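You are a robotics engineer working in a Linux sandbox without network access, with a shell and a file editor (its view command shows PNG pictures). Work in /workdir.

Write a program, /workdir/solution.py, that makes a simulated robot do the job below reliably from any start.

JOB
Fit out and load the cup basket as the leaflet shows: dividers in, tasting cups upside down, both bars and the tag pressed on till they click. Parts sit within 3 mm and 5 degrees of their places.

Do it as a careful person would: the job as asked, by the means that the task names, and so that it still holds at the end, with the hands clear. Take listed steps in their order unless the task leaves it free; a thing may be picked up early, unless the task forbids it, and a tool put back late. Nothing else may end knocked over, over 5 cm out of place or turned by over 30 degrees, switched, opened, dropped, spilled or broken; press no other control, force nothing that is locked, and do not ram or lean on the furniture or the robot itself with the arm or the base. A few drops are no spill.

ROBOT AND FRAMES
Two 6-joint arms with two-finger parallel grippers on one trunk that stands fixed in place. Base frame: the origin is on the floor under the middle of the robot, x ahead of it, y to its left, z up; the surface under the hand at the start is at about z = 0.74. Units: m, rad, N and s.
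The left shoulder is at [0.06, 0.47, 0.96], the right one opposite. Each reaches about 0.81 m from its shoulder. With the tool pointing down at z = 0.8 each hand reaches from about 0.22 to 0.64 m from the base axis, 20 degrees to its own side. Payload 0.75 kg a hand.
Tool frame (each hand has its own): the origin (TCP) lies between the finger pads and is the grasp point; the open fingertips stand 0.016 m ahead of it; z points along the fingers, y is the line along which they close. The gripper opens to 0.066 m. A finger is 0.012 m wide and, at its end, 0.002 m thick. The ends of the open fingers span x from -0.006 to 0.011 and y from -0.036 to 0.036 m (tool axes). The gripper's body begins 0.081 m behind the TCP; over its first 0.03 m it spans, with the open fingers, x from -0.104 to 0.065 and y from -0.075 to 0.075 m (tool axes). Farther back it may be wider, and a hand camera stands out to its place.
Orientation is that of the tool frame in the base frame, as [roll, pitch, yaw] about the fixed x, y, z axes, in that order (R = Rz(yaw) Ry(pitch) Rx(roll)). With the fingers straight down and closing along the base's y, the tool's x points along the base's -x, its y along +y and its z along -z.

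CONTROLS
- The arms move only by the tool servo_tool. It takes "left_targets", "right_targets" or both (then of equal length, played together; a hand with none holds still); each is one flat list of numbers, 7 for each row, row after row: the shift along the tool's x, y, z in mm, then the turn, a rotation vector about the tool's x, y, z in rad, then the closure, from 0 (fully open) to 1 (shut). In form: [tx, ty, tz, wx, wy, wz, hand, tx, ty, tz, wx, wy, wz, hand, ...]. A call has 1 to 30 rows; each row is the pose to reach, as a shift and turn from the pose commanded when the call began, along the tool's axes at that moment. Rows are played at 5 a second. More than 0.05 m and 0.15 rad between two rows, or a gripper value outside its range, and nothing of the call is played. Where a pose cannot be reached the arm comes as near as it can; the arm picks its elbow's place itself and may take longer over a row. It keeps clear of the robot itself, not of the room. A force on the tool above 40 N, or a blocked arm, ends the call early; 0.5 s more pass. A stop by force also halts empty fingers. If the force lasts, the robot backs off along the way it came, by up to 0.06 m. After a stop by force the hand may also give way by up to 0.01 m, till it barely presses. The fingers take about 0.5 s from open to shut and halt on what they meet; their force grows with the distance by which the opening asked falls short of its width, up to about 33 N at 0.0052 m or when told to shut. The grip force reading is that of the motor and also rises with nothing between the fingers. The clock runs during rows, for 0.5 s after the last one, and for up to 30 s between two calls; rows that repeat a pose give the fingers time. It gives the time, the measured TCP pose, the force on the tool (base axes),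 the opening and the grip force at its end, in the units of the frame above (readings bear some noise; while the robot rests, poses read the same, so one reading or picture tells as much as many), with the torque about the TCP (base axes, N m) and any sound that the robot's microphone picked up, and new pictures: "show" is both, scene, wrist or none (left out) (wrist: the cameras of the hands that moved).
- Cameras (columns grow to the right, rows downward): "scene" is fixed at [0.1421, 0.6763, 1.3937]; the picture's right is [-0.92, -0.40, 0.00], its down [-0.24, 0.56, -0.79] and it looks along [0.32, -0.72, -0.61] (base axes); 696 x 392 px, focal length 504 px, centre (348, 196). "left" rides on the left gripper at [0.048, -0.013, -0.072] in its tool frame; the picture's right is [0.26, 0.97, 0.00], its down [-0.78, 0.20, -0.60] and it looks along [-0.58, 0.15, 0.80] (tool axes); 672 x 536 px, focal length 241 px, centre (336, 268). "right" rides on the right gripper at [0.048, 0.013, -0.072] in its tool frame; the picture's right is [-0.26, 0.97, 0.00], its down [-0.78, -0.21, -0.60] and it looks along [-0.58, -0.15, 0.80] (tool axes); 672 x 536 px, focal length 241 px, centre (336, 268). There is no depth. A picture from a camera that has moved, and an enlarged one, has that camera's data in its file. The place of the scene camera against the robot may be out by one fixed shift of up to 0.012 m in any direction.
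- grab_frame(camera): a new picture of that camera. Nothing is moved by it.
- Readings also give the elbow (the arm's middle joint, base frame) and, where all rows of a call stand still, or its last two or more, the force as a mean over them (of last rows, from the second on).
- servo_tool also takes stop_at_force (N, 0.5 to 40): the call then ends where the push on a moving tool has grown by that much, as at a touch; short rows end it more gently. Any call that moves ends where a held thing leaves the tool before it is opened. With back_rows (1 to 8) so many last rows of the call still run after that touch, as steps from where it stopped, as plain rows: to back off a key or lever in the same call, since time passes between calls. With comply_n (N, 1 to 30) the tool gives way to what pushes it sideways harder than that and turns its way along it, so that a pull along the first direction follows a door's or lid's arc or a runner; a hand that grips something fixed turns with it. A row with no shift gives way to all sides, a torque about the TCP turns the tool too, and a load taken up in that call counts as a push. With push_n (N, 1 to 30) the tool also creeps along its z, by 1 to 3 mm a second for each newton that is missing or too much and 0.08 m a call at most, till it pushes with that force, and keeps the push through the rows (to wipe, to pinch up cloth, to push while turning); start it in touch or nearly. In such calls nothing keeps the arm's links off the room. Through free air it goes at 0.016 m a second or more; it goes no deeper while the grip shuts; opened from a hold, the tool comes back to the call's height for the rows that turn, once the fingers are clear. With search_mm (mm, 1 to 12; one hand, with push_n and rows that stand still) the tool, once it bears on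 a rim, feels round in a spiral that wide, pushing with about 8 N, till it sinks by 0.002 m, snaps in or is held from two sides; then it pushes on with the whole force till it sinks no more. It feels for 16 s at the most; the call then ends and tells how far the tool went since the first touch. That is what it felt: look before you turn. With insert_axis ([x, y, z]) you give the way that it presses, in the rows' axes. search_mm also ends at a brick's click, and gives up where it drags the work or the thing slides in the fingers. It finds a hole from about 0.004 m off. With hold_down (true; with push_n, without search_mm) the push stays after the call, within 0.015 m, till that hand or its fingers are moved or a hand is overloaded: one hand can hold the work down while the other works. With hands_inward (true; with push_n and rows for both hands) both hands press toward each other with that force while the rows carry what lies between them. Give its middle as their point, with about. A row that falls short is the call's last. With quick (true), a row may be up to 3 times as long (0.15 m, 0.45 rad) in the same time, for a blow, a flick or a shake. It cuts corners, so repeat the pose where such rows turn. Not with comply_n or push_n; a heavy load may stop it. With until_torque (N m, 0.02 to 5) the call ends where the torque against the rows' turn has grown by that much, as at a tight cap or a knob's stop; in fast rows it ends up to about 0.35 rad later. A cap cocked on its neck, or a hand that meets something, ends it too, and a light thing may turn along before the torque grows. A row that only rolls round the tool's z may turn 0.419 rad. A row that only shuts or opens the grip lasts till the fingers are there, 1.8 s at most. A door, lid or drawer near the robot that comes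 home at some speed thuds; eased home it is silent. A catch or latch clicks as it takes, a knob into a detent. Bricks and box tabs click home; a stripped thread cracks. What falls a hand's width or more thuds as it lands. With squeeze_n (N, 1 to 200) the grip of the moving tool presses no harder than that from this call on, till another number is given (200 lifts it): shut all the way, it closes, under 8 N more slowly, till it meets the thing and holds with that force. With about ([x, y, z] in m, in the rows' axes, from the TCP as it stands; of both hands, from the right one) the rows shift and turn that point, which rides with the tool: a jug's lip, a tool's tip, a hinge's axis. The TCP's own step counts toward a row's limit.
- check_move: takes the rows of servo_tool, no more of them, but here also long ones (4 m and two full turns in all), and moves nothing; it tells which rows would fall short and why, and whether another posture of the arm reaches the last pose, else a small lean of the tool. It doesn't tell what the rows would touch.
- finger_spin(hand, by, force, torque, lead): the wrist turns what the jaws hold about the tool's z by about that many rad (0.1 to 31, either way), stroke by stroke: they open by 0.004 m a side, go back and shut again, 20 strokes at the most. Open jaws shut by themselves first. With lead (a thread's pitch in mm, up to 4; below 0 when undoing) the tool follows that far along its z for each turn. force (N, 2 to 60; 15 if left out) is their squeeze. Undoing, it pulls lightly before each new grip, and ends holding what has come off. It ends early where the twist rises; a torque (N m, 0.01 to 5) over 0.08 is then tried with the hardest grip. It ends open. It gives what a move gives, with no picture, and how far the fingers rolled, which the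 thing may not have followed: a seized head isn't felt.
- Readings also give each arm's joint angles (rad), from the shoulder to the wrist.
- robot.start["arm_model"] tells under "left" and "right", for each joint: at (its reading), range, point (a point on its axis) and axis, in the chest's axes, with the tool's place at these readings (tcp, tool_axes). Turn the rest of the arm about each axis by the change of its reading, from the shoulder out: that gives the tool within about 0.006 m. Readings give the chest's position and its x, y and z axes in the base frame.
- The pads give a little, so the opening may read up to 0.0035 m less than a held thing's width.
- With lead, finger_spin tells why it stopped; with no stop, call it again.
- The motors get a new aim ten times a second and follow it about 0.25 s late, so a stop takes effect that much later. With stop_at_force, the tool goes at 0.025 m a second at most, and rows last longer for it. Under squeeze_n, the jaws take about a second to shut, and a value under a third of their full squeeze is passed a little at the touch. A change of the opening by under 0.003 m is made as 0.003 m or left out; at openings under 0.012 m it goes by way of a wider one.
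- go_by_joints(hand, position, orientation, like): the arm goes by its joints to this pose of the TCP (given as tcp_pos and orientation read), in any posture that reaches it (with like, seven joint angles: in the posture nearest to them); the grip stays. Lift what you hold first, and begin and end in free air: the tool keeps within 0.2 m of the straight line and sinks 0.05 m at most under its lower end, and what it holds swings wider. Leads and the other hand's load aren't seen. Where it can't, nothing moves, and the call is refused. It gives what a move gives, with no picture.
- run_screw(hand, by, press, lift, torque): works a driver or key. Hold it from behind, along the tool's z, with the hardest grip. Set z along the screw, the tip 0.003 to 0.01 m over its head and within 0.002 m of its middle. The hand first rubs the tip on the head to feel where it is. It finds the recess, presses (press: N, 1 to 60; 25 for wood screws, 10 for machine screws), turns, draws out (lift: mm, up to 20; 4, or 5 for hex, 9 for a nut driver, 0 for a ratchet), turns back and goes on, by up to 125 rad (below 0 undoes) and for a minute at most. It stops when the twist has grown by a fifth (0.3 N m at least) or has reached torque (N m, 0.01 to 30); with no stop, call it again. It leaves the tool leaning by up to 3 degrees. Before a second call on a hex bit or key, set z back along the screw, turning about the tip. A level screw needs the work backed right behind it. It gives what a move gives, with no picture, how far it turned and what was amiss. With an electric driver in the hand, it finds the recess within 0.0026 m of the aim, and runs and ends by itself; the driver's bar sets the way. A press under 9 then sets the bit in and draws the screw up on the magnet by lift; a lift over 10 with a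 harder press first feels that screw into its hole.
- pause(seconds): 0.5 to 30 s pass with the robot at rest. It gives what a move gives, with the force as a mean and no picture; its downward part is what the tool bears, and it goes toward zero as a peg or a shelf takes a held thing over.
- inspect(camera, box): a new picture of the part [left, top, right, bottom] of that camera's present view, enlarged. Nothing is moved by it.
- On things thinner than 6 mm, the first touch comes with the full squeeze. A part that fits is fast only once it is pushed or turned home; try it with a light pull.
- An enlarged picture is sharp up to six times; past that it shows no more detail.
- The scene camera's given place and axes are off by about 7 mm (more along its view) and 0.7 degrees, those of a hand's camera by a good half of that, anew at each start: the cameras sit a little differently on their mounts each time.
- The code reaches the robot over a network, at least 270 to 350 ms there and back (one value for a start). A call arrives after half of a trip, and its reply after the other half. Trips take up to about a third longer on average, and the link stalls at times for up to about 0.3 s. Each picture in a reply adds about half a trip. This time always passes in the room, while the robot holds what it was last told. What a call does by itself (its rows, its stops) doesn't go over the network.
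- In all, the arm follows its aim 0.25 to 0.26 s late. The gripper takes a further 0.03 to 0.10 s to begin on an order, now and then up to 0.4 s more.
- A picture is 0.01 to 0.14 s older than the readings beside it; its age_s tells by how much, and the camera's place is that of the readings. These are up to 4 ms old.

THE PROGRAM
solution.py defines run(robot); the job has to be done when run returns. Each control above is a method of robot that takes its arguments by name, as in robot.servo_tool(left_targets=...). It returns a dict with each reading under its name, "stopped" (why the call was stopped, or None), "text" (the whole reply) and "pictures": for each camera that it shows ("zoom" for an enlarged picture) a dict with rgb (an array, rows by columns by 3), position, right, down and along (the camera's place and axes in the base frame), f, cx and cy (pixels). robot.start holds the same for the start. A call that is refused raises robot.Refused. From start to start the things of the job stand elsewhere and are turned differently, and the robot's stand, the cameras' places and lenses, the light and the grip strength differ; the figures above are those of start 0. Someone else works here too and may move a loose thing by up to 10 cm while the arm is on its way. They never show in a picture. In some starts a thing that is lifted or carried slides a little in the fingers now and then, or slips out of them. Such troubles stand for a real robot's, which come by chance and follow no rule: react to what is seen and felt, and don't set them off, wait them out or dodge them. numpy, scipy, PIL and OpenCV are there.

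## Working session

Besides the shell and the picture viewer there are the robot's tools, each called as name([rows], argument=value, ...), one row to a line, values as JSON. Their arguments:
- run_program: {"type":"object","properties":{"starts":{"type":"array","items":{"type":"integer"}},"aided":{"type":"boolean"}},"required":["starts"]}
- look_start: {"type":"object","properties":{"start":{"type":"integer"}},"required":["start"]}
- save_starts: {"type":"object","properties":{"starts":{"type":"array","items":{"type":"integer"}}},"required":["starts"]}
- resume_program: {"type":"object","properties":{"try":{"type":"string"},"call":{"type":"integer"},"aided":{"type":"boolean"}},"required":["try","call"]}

Start 0 reads:
time: 0.0
left_tcp_pos: [0.3442, 0.0765, 0.9989]
left_orientation: [3.122, -0.014, 3.136]
left_ft_force: [0.6, -0.1, -0.4]
left_wrist_torque: [0.0, 0.0, 0.01]
left_finger_gap: 0.066
left_gripper_force: 0.1
left_joint angles: [0.946, 0.475, 0.0, 1.098, 0.0, 1.593, 0.939]
left_elbow: [0.1709, 0.3161, 1.199]
right_tcp_pos: [0.3486, -0.2299, 0.9863]
right_orientation: [-3.13, -0.014, -3.138]
right_ft_force: [0.3, 0.0, -0.2]
right_wrist_torque: [-0.01, 0.01, 0.01]
right_finger_gap: 0.066
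right_gripper_force: 0.1
right_joint angles: [0.693, 0.093, 0.0, 1.705, 0.0, 1.365, 0.689]
right_elbow: [0.1269, -0.414, 1.253]
chest position: [0.0, 0.0001, 0.9599]
chest axes: [[1.0, 0.0, 0.0], [0.0, 1.0, 0.0], [0.0, 0.0, 1.0]]
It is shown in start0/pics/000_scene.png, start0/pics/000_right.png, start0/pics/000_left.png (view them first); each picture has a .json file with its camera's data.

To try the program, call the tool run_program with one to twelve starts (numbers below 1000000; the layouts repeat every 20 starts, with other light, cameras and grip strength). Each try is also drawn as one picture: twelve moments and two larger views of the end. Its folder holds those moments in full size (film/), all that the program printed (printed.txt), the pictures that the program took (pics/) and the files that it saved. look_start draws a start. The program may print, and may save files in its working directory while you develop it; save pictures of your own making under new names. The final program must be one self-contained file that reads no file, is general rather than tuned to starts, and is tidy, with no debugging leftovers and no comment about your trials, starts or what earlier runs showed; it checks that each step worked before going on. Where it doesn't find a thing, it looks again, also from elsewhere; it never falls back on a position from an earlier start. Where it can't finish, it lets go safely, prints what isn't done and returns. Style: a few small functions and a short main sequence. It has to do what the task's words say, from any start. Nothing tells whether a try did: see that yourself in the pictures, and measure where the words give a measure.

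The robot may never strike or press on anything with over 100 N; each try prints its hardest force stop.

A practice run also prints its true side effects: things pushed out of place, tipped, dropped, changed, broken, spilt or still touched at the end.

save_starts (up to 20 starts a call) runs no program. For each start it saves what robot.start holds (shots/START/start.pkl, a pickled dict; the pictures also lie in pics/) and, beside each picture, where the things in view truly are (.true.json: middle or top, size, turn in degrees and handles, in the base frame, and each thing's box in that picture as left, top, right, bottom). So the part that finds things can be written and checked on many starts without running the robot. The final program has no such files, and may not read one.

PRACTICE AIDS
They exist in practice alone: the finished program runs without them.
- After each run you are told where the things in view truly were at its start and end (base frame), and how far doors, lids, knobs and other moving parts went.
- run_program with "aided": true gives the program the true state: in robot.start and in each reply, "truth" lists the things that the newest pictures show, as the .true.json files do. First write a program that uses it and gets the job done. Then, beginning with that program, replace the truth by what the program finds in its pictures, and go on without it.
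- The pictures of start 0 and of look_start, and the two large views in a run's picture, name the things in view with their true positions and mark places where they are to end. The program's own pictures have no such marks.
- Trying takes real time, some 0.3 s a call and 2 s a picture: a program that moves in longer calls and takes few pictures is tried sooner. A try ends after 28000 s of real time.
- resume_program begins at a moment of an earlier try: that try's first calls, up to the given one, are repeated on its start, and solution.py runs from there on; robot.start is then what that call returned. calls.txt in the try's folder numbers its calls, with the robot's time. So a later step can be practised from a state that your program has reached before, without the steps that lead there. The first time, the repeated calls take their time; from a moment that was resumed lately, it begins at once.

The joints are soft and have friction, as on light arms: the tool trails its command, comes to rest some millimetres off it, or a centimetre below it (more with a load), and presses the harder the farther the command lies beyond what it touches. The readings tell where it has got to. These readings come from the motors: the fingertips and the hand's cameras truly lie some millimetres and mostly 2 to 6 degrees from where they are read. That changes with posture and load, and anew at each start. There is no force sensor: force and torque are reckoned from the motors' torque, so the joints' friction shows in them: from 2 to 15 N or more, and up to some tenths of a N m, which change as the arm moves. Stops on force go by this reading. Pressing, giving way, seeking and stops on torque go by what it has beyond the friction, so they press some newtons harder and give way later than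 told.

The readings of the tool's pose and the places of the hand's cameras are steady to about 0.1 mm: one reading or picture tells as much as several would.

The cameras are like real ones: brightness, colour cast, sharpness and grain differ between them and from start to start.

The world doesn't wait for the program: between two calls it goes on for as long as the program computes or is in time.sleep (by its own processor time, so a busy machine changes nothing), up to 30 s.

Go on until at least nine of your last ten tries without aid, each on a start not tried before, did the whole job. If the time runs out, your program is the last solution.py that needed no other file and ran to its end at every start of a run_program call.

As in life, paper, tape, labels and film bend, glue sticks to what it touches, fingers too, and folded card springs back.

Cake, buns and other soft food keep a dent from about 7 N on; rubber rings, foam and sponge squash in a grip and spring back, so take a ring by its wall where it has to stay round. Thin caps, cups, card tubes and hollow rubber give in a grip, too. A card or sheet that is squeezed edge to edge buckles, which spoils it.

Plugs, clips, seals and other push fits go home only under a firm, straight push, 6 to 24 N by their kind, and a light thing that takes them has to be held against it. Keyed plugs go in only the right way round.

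```bash
cd /workdir; ls -laR . | head -100; nproc; free -g; python3 -c "import sys; print(sys.version)"; pip list 2>/dev/null | head -80
```

```text
.:
total 16
drwxr-xr-x  4 agent agent 4096 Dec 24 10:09 .
drwxr-xr-x 22 root  root  4096 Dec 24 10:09 ..
drwxr-xr-x  2 agent agent 4096 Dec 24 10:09 pics
drwxr-xr-x  3 agent agent 4096 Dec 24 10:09 start0

./pics:
total 8
drwxr-xr-x 2 agent agent 4096 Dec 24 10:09 .
drwxr-xr-x 4 agent agent 4096 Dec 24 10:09 ..

./start0:
total 12
drwxr-xr-x 3 agent agent 4096 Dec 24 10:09 .
drwxr-xr-x 4 agent agent 4096 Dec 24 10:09 ..
drwxr-xr-x 2 agent agent 4096 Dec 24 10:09 pics

./start0/pics:
total 1360
drwxr-xr-x 2 agent agent   4096 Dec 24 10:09 .
drwxr-xr-x 3 agent agent   4096 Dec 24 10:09 ..
-rw-r--r-- 1 agent agent    195 Jan  1  1970 000_left.json
-rw-r--r-- 1 agent agent 446870 Jan  1  1970 000_left.png
-rw-r--r-- 1 agent agent    201 Jan  1  1970 000_right.json
-rw-r--r-- 1 agent agent 443817 Jan  1  1970 000_right.png
-rw-r--r-- 1 agent agent    198 Jan  1  1970 000_scene.json
-rw-r--r-- 1 agent agent 473833 Jan  1  1970 000_scene.png
2
               total        used        free      shared  buff/cache   available
Mem:               3           0           3           0           0           3
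Swap:              0           0           0
3.13.15 (main, Aug  5 2026, 12:25:43) [GCC 15.3.0]
```

View /workdir/start0/pics/000_scene.png

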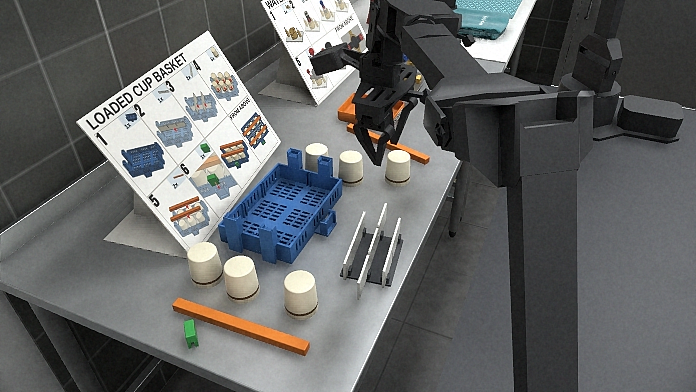

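View /workdir/start0/pics/000_right.png

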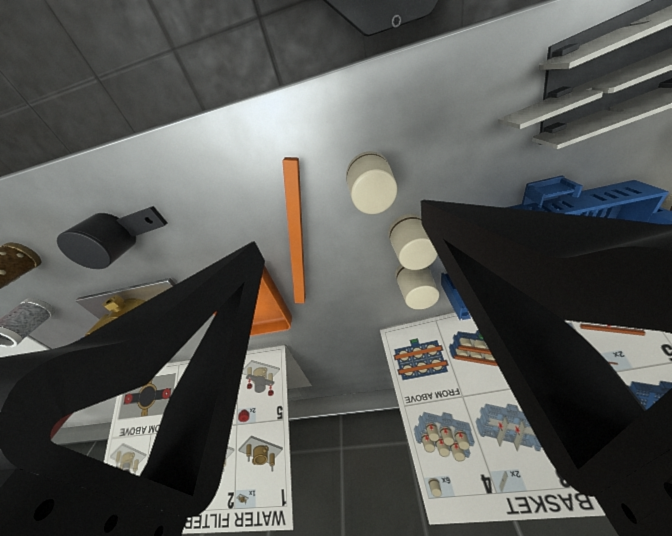

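View /workdir/start0/pics/000_left.png

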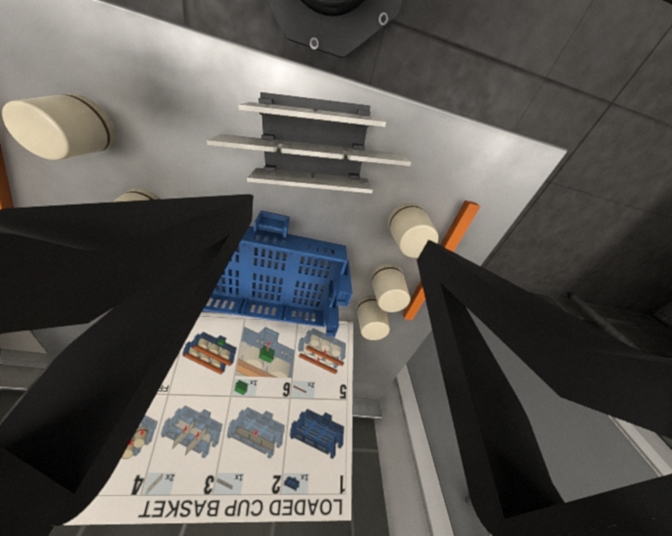

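look_start(start=0)

```text
time: 0.0
left_tcp_pos: [0.3442, 0.0765, 0.9989]
left_orientation: [3.122, -0.014, 3.136]
left_ft_force: [0.6, -0.1, -0.4]
left_wrist_torque: [0.0, 0.0, 0.01]
left_finger_gap: 0.066
left_gripper_force: 0.1
left_joint angles: [0.946, 0.475, 0.0, 1.098, 0.0, 1.593, 0.939]
left_elbow: [0.1709, 0.3161, 1.199]
right_tcp_pos: [0.3486, -0.2299, 0.9863]
right_orientation: [-3.13, -0.014, -3.138]
right_ft_force: [0.3, 0.0, -0.2]
right_wrist_torque: [-0.01, 0.01, 0.01]
right_finger_gap: 0.066
right_gripper_force: 0.1
right_joint angles: [0.693, 0.093, 0.0, 1.705, 0.0, 1.365, 0.689]
right_elbow: [0.1269, -0.414, 1.253]
chest position: [0.0, 0.0001, 0.9599]
chest axes: [[1.0, 0.0, 0.0], [0.0, 1.0, 0.0], [0.0, 0.0, 1.0]]
pictures: runs/001_start0/pics/000_scene.png, runs/001_start0/pics/000_right.png, runs/001_start0/pics/000_left.png
```

save_starts(starts=[0,1,2,3,4,5,6,7,8,9,10,11,12,13,14,15,16,17,18,19])

```text
shots/0: start.pkl, 
shots/1: start.pkl, 
shots/2: start.pkl, 
shots/3: start.pkl, 
shots/4: start.pkl, 
shots/5: start.pkl, 
shots/6: start.pkl, 
shots/7: start.pkl, 
shots/8: start.pkl, 
shots/9: start.pkl, 
shots/10: start.pkl, 
shots/11: start.pkl, 
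shots/12: start.pkl, 
shots/13: start.pkl, 
shots/14: start.pkl, 
shots/15: start.pkl, 
shots/16: start.pkl, 
shots/17: start.pkl, 
shots/18: start.pkl, 
shots/19: start.pkl, 
```

```bash
cd /workdir; cat start0/pics/*.json; python3 -c "
import numpy, scipy, cv2, PIL
print(numpy.__version__, scipy.__version__, cv2.__version__, PIL.__version__)"; python3 -c "import matplotlib; print(matplotlib.__version__)"; which gcc g++ cc; python3 -c "help('modules')" 2>/dev/null | head -120
```

```text
{"position": [0.2973, 0.0621, 1.0722], "right": [-0.2497, 0.968, 0.022], "down": [0.7858, 0.1893, 0.5887], "along": [0.5657, 0.1644, -0.808], "f": 241.2, "cx": 336.0, "cy": 268.0, "age_s": 0.088}{"position": [0.3013, -0.2164, 1.0588], "right": [0.2532, 0.9673, -0.0167], "down": [0.7854, -0.1954, 0.5874], "along": [0.5648, -0.1619, -0.8091], "f": 241.2, "cx": 336.0, "cy": 268.0, "age_s": 0.079}{"position": [0.1421, 0.6763, 1.3937], "right": [-0.9168, -0.3994, 0.0], "down": [-0.245, 0.5625, -0.7896], "along": [0.3153, -0.7239, -0.6136], "f": 504.4, "cx": 348.0, "cy": 196.0, "age_s": 0.106}2.3.5 1.16.1 4.12.0 12.3.0

Please wait a moment while I gather a list of all available modules...

OpenGL              _stat               fcntl               readline
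PIL                 _statistics         filecmp             reprlib
__future__          _string             fileinput           resource
__hello__           _strptime           fnmatch             rlcompleter
__phello__          _struct             fractions           robot_link
_abc                _suggestions        fsspec              runpy
_aix_support        _symtable           ftplib              sched
_android_support    _sysconfig          functools           scipy
_apple_support      _sysconfigdata__linux_x86_64-linux-gnu gc                  secrets
_ast                _testbuffer         genericpath         select
_asyncio            _testcapi           getopt              selectors
_bisect             _testclinic         getpass             shelve
_blake2             _testclinic_limited gettext             shlex
_bz2                _testexternalinspection glfw                shutil
_codecs             _testimportmultiple glob                signal
_codecs_cn          _testinternalcapi   graphlib            site
_codecs_hk          _testlimitedcapi    grp                 smtplib
_codecs_iso2022     _testmultiphase     gzip                socket
_codecs_jp          _testsinglephase    hashlib             socketserver
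_codecs_kr          _thread             heapq               sqlite3
_codecs_tw          _threading_local    hmac                sre_compile
_collections        _tokenize           html                sre_constants
_collections_abc    _tracemalloc        http                sre_parse
_colorize           _typing             idlelib             ssl
_compat_pickle      _uuid               imaplib             stat
_compression        _warnings           importlib           statistics
_contextvars        _weakref            importlib_resources string
_csv                _weakrefset         inspect             stringprep
_ctypes             _xxtestfuzz         io                  struct
_ctypes_test        _zoneinfo           ipaddress           subprocess
_curses             abc                 itertools           symtable
_curses_panel       absl                json                sys
_datetime           antigravity         keyword             sysconfig
_dbm                argparse            linecache           syslog
_decimal            array               locale              tabnanny
_elementtree        ast                 logging             tarfile
_functools          asyncio             lzma                tempfile
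_gdbm               atexit              mailbox             termios
_hashlib            base64              marshal             test
_heapq              bdb                 math                textwrap
_imp                binascii            mimetypes           this
_interpchannels     bisect              mmap                threading
_interpqueues       builtins            modulefinder        time
_interpreters       bz2                 mujoco              timeit
_io                 cProfile            multiprocessing     tkinter
_ios_support        calendar            netrc               token
_json               cmath               ntpath              tokenize
_locale             cmd                 nturl2path          tomllib
_lsprof             code                numbers             trace
_lzma               codecs              numpy               traceback
_markupbase         codeop              opcode              tracemalloc
_md5                collections         operator            tty
_multibytecodec     colorsys            optparse            turtle
_multiprocessing    compileall          os                  turtledemo
_opcode             concurrent          pathlib             types
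_opcode_metadata    configparser        pdb                 typing
_operator           contextlib          pickle              typing_extensions
_osx_support        contextvars         pickletools         unicodedata
_pickle             copy                pkgutil             unittest
_posixshmem         copyreg             platform            urllib
_posixsubprocess    csv                 plistlib            uuid
_py_abc             ctypes              poplib              venv
_pydatetime         curses              posix               warnings
_pydecimal          cv2                 posixpath           wave
_pyio               dataclasses         pprint              weakref
_pylong             datetime            profile             webbrowser
_pyrepl             dbm                 pstats              wsgiref
_queue              decimal             pty                 xml
_random             difflib             pwd                 xmlrpc
_sha1               dis                 py_compile          xxlimited
_sha2               doctest             pyclbr              xxlimited_35
_sha3               email               pydoc               xxsubtype
_signal             encodings           pydoc_data          zipapp
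_sitebuiltins       ensurepip           pyexpat             zipfile
_socket             enum                queue               zipimport
_sqlite3            errno               quopri              zipp
_sre                etils               random              zlib
_ssl                faulthandler        re                  zoneinfo

Enter any module name to get more help.  Or, type "modules spam" to search
for modules whose name or summary contain the string "spam".
Traceback (most recent call last):
  File "<string>", line 1, in <module>
    import matplotlib; print(matplotlib.__version__)
    ^^^^^^^^^^^^^^^^^
ModuleNotFoundError: No module named 'matplotlib'
which: no gcc in (/usr/local/sbin:/usr/local/bin:/usr/sbin:/usr/bin:/sbin:/bin)
which: no g++ in (/usr/local/sbin:/usr/local/bin:/usr/sbin:/usr/bin:/sbin:/bin)
which: no cc in (/usr/local/sbin:/usr/local/bin:/usr/sbin:/usr/bin:/sbin:/bin)
```

```bash
cd /workdir; ls -R runs shots/0 pics | head -60; for f in shots/0/pics/*.true.json; do echo $f; cat $f; echo; done
```

```text
pics:

runs:
001_start0

runs/001_start0:
pics

runs/001_start0/pics:
000_left.json
000_left.png
000_right.json
000_right.png
000_scene.json
000_scene.png

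shots/0:
pics
start.pkl

shots/0/pics:
000_left.json
000_left.png
000_right.json
000_right.png
000_scene.json
000_scene.png
shots/0/pics/*.true.json
cat: 'shots/0/pics/*.true.json': No such file or directory
```

View /workdir/runs/001_start0/pics/000_scene.png

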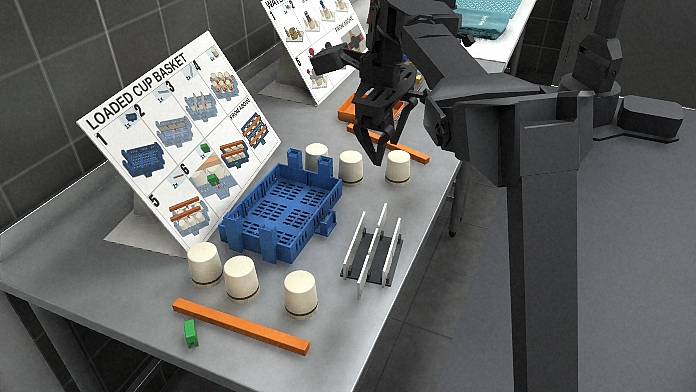

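```bash
cd /workdir; python3 -c "
import pickle, numpy as np
d=pickle.load(open('shots/0/start.pkl','rb'))
for k,v in d.items():
    if k=='pictures':
        for c,p in v.items():
            print(c,{a:(b if a!='rgb' else b.shape) for a,b in p.items()})
    else: print(k,':',v)
"; find shots -name '*true*' | head; mkdir -p tmp
python3 -c "
from PIL import Image
for b in range(0,20,10):
    W=Image.new('RGB',(696*2,392*5))
    for i in range(10):
        W.paste(Image.open(f'shots/{b+i}/pics/000_scene.png'),((i%2)*696,(i//2)*392))
    W.save(f'tmp/scenes{b}.png')
"
```

```text
stopped : None
text : time: 0.0
left_tcp_pos: [0.3442, 0.0765, 0.9989]
left_orientation: [3.122, -0.014, 3.136]
left_ft_force: [0.6, -0.1, -0.4]
left_wrist_torque: [0.0, 0.0, 0.01]
left_finger_gap: 0.066
left_gripper_force: 0.1
left_joint angles: [0.946, 0.475, 0.0, 1.098, 0.0, 1.593, 0.939]
left_elbow: [0.1709, 0.3161, 1.199]
right_tcp_pos: [0.3486, -0.2299, 0.9863]
right_orientation: [-3.13, -0.014, -3.138]
right_ft_force: [0.3, 0.0, -0.2]
right_wrist_torque: [-0.01, 0.01, 0.01]
right_finger_gap: 0.066
right_gripper_force: 0.1
right_joint angles: [0.693, 0.093, 0.0, 1.705, 0.0, 1.365, 0.689]
right_elbow: [0.1269, -0.414, 1.253]
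chest position: [0.0, 0.0001, 0.9599]
chest axes: [[1.0, 0.0, 0.0], [0.0, 1.0, 0.0], [0.0, 0.0, 1.0]]
time : 0.0
left_tcp_pos : [0.3442, 0.0765, 0.9989]
left_orientation : [3.122, -0.014, 3.136]
left_ft_force : [0.6, -0.1, -0.4]
left_wrist_torque : [0.0, 0.0, 0.01]
left_finger_gap : 0.066
left_gripper_force : 0.1
left_joint angles : [0.946, 0.475, 0.0, 1.098, 0.0, 1.593, 0.939]
left_elbow : [0.1709, 0.3161, 1.199]
right_tcp_pos : [0.3486, -0.2299, 0.9863]
right_orientation : [-3.13, -0.014, -3.138]
right_ft_force : [0.3, 0.0, -0.2]
right_wrist_torque : [-0.01, 0.01, 0.01]
right_finger_gap : 0.066
right_gripper_force : 0.1
right_joint angles : [0.693, 0.093, 0.0, 1.705, 0.0, 1.365, 0.689]
right_elbow : [0.1269, -0.414, 1.253]
chest position : [0.0, 0.0001, 0.9599]
chest axes : [[1.0, 0.0, 0.0], [0.0, 1.0, 0.0], [0.0, 0.0, 1.0]]
scene {'position': array([0.1421, 0.6763, 1.3937]), 'right': array([-0.9168, -0.3994,  0.    ]), 'down': array([-0.245 ,  0.5625, -0.7896]), 'along': array([ 0.3153, -0.7239, -0.6136]), 'f': 504.4, 'cx': 348.0, 'cy': 196.0, 'age_s': 0.106, 'rgb': (392, 696, 3)}
right {'position': array([ 0.3013, -0.2164,  1.0588]), 'right': array([ 0.2532,  0.9673, -0.0167]), 'down': array([ 0.7854, -0.1954,  0.5874]), 'along': array([ 0.5648, -0.1619, -0.8091]), 'f': 241.2, 'cx': 336.0, 'cy': 268.0, 'age_s': 0.079, 'rgb': (536, 672, 3)}
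left {'position': array([0.2973, 0.0621, 1.0722]), 'right': array([-0.2497,  0.968 ,  0.022 ]), 'down': array([0.7858, 0.1893, 0.5887]), 'along': array([ 0.5657,  0.1644, -0.808 ]), 'f': 241.2, 'cx': 336.0, 'cy': 268.0, 'age_s': 0.088, 'rgb': (536, 672, 3)}
arm_model : {'left': {'at': [0.9451, 0.47525, 0.00017, 1.09834, 0.00052, 1.59279, 0.93899], 'range': [[-3.05433, 3.05433], [-1.81514, 1.22173], [0.0, 0.0], [0.03491, 3.10669], [-3.05433, 3.05433], [-1.8326, 2.19911], [-3.05433, 3.05433]], 'point': [[0.06, 0.47, -0.0481], [0.06, 0.47, 0.0], [0.06, 0.47, 0.0], [0.1714, 0.3158, 0.2395], [0.2885, 0.1537, 0.2389], [0.3471, 0.0726, 0.2387], [0.3455, 0.0747, 0.1339]], 'axis': [[0.0, 0.0, -1.0], [0.8106, 0.5857, 0.0], [0.0, 0.0, 0.0], [0.8106, 0.5857, 0.0], [-0.5857, 0.8106, 0.0028], [0.8106, 0.5857, -0.0005], [0.015, -0.0199, 0.9997]], 'slides': [False, False, False, False, False, False, False], 'tcp': [0.3442, 0.0766, 0.039], 'tool_axes': [[-0.9999, 0.0053, 0.0143], [0.0055, 0.9998, 0.0198], [-0.0142, 0.0199, -0.9997]]}, 'right': {'at': [0.69377, 0.09233, 0.0, 1.70501, 0.00035, 1.36432, 0.68923], 'range': [[-3.05433, 3.05433], [-1.81514, 1.22173], [0.0, 0.0], [0.03491, 3.10669], [-3.05433, 3.05433], [-1.8326, 2.19911], [-3.05433, 3.05433]], 'point': [[0.06, -0.47, -0.048], [0.06, -0.47, 0.0], [0.06, -0.47, 0.0], [0.1268, -0.4144, 0.2932], [0.2767, -0.2898, 0.2483], [0.3516, -0.2275, 0.2259], [0.35, -0.2288, 0.1212]], 'axis': [[0.0, 0.0, 1.0], [-0.6394, 0.7689, 0.0], [0.0, 0.0, 0.0], [-0.6394, 0.7689, 0.0], [0.7492, 0.6231, -0.2245], [-0.6393, 0.7689, 0.0004], [-0.0155, -0.0125, -0.9998]], 'slides': [False, False, False, False, False, False, False], 'tcp': [0.3486, -0.23, 0.0262], 'tool_axes': [[-0.9999, -0.0036, 0.0148], [-0.0037, 0.9999, -0.0124], [-0.0147, -0.0125, -0.9998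]]}}
```

View /workdir/tmp/scenes0.png

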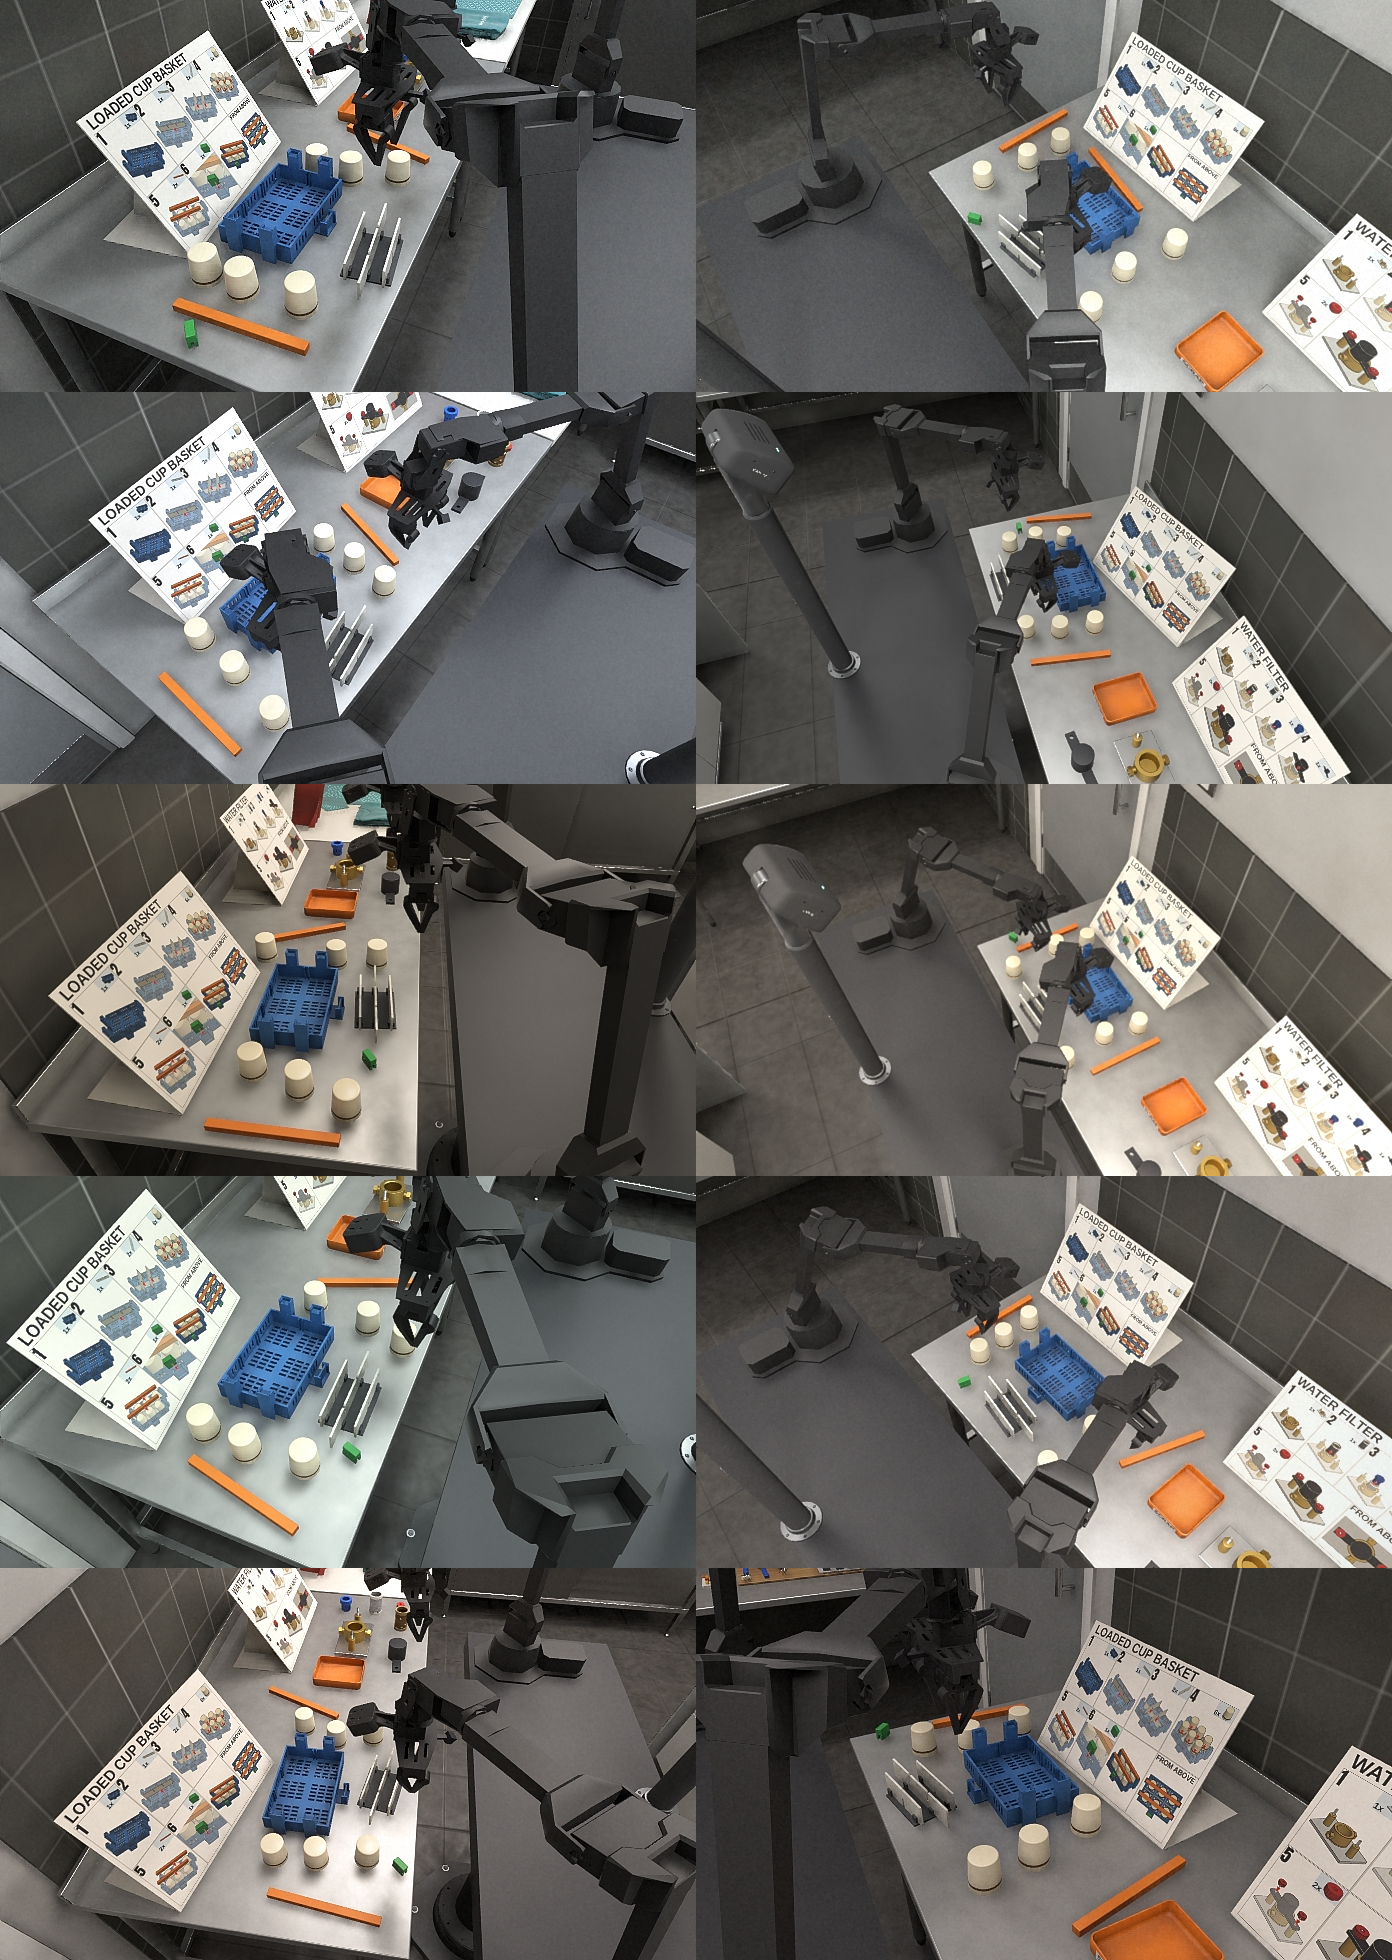

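View /workdir/tmp/scenes10.png

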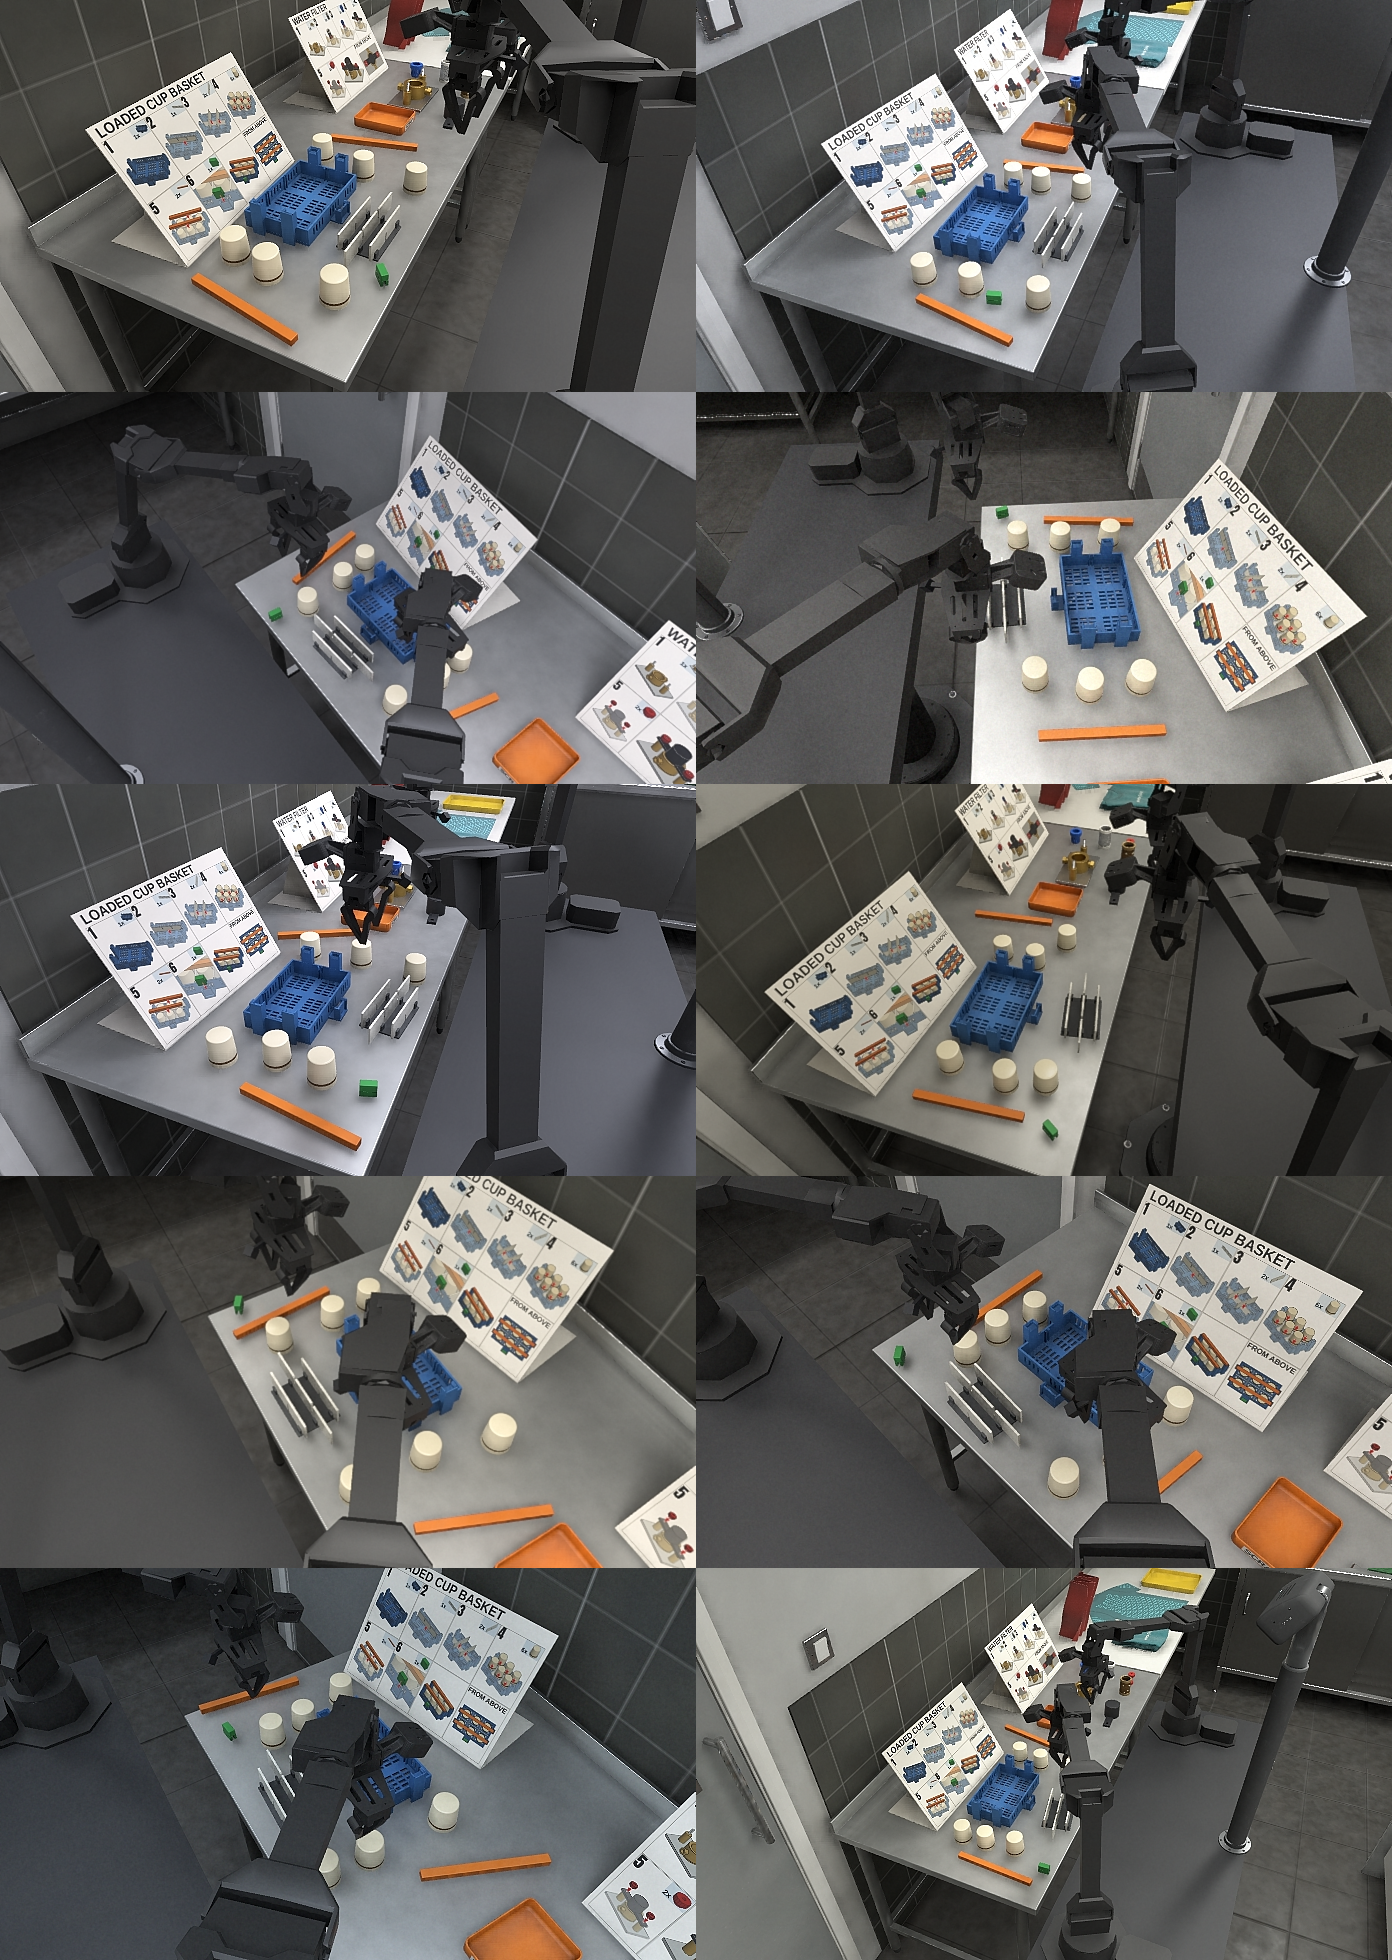

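```bash
cd /workdir; cat > solution.py <<'EOF'
import numpy as np
def run(robot):
    print(robot.start.keys())
    print(robot.start.get("truth"))
    for box in ([70,20,290,260],[85,105,185,205],[130,70,230,170],[170,50,270,150],[140,160,240,260],[170,130,260,220],[210,95,290,175],[205,135,355,275],[325,195,415,305],[165,290,235,360],[180,230,280,310]):
        r = robot.inspect(camera="scene", box=box)
        p = r["pictures"]["zoom"]
        print(box, p["rgb"].shape, p["f"], p["cx"], p["cy"], r.keys())
    print(r["text"])
    print(r.get("truth"))
EOF
```

```text
(no output)
```

run_program(starts=[0], aided=true)

```text
start 0: the program ran to its end; ended at 6 s after 11 calls; force stops 0; side effects: none; picture: runs/003_start0/film.png
truly, at the start (base frame, m): 
truly, at the end (base frame, m): 
dict_keys(['stopped', 'text', 'time', 'left_tcp_pos', 'left_orientation', 'left_ft_force', 'left_wrist_torque', 'left_finger_gap', 'left_gripper_force', 'left_joint angles', 'left_elbow', 'right_tcp_pos', 'right_orientation', 'right_ft_force', 'right_wrist_torque', 'right_finger_gap', 'right_gripper_force', 'right_joint angles', 'right_elbow', 'chest position', 'chest axes', 'truth', 'pictures', 'arm_model'])
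[]
[70, 20, 290, 260] (392, 696, 3) 823.9 568.4 287.5 dict_keys(['stopped', 'text', '1.63 times; it has an f, cx and cy of its own', 'truth', 'pictures'])
[85, 105, 185, 205] (392, 696, 3) 1977.3 1183.0 356.7 dict_keys(['stopped', 'text', '3.92 times; it has an f, cx and cy of its own', 'truth', 'pictures'])
[130, 70, 230, 170] (392, 696, 3) 1977.3 1006.6 493.9 dict_keys(['stopped', 'text', '3.92 times; it has an f, cx and cy of its own', 'truth', 'pictures'])
[170, 50, 270, 150] (392, 696, 3) 1977.3 849.8 572.3 dict_keys(['stopped', 'text', '3.92 times; it has an f, cx and cy of its own', 'truth', 'pictures'])
[140, 160, 240, 260] (392, 696, 3) 1977.3 967.4 141.1 dict_keys(['stopped', 'text', '3.92 times; it has an f, cx and cy of its own', 'truth', 'pictures'])
[170, 130, 260, 220] (392, 696, 3) 2197.0 927.3 287.5 dict_keys(['stopped', 'text', '4.36 times; it has an f, cx and cy of its own', 'truth', 'pictures'])
[210, 95, 290, 175] (392, 696, 3) 2471.6 828.2 494.9 dict_keys(['stopped', 'text', '4.90 times; it has an f, cx and cy of its own', 'truth', 'pictures'])
[205, 135, 355, 275] (392, 696, 3) 1412.3 538.4 170.8 dict_keys(['stopped', 'text', '2.80 times; it has an f, cx and cy of its own', 'truth', 'pictures'])
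[325, 195, 415, 305] (392, 696, 3) 1797.5 269.6 3.6 dict_keys(['stopped', 'text', '3.56 times; it has an f, cx and cy of its own', 'truth', 'pictures'])
[165, 290, 235, 360] (392, 696, 3) 2824.7 1176.8 -526.4 dict_keys(['stopped', 'text', '5.60 times; it has an f, cx and cy of its own', 'truth', 'pictures'])
[180, 230, 280, 310] (392, 696, 3) 2471.6 926.2 -166.6 dict_keys(['stopped', 'text', '4.90 times; it has an f, cx and cy of its own', 'truth', 'pictures'])
4.90 times; it has an f, cx and cy of its own
[]
```

```bash
cd /workdir; ls -R runs/003_start0 | head -70; cat runs/003_start0/calls.txt; python3 -c "
from PIL import Image
import glob
fs=sorted(glob.glob('runs/003_start0/pics/*zoom*.png'))
print(fs)
W=Image.new('RGB',(696*2,392*3))
for i,f in enumerate(fs[1:7]):
    W.paste(Image.open(f),((i%2)*696,(i//2)*392))
W.save('tmp/a.png')
W=Image.new('RGB',(696*2,392*2))
for i,f in enumerate(fs[7:]):
    W.paste(Image.open(f),((i%2)*696,(i//2)*392))
W.save('tmp/b.png')
"
```

```text
runs/003_start0:
calls.txt
film
film.png
pics
printed.txt
solution.py

runs/003_start0/film:
00_0s.png
01_0s.png
02_0s.png
03_5s.png
04_5s.png
05_5s.png
06_5s.png
07_5s.png
08_5s.png
09_6s.png
10_6s.png
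11_6s.png

runs/003_start0/pics:
000_left.json
000_left.png
000_right.json
000_right.png
000_scene.json
000_scene.png
001_zoom.json
001_zoom.png
002_zoom.json
002_zoom.png
003_zoom.json
003_zoom.png
004_zoom.json
004_zoom.png
005_zoom.json
005_zoom.png
006_zoom.json
006_zoom.png
007_zoom.json
007_zoom.png
008_zoom.json
008_zoom.png
009_zoom.json
009_zoom.png
010_zoom.json
010_zoom.png
012_zoom.json
012_zoom.png
1 0.2 s inspect
2 0.8 s inspect
3 1.3 s inspect
4 1.9 s inspect
5 2.4 s inspect
6 2.9 s inspect
7 3.5 s inspect
8 4.0 s inspect
9 4.6 s inspect
10 5.1 s inspect
11 5.6 s inspect
['runs/003_start0/pics/001_zoom.png', 'runs/003_start0/pics/002_zoom.png', 'runs/003_start0/pics/003_zoom.png', 'runs/003_start0/pics/004_zoom.png', 'runs/003_start0/pics/005_zoom.png', 'runs/003_start0/pics/006_zoom.png', 'runs/003_start0/pics/007_zoom.png', 'runs/003_start0/pics/008_zoom.png', 'runs/003_start0/pics/009_zoom.png', 'runs/003_start0/pics/010_zoom.png', 'runs/003_start0/pics/012_zoom.png']
```

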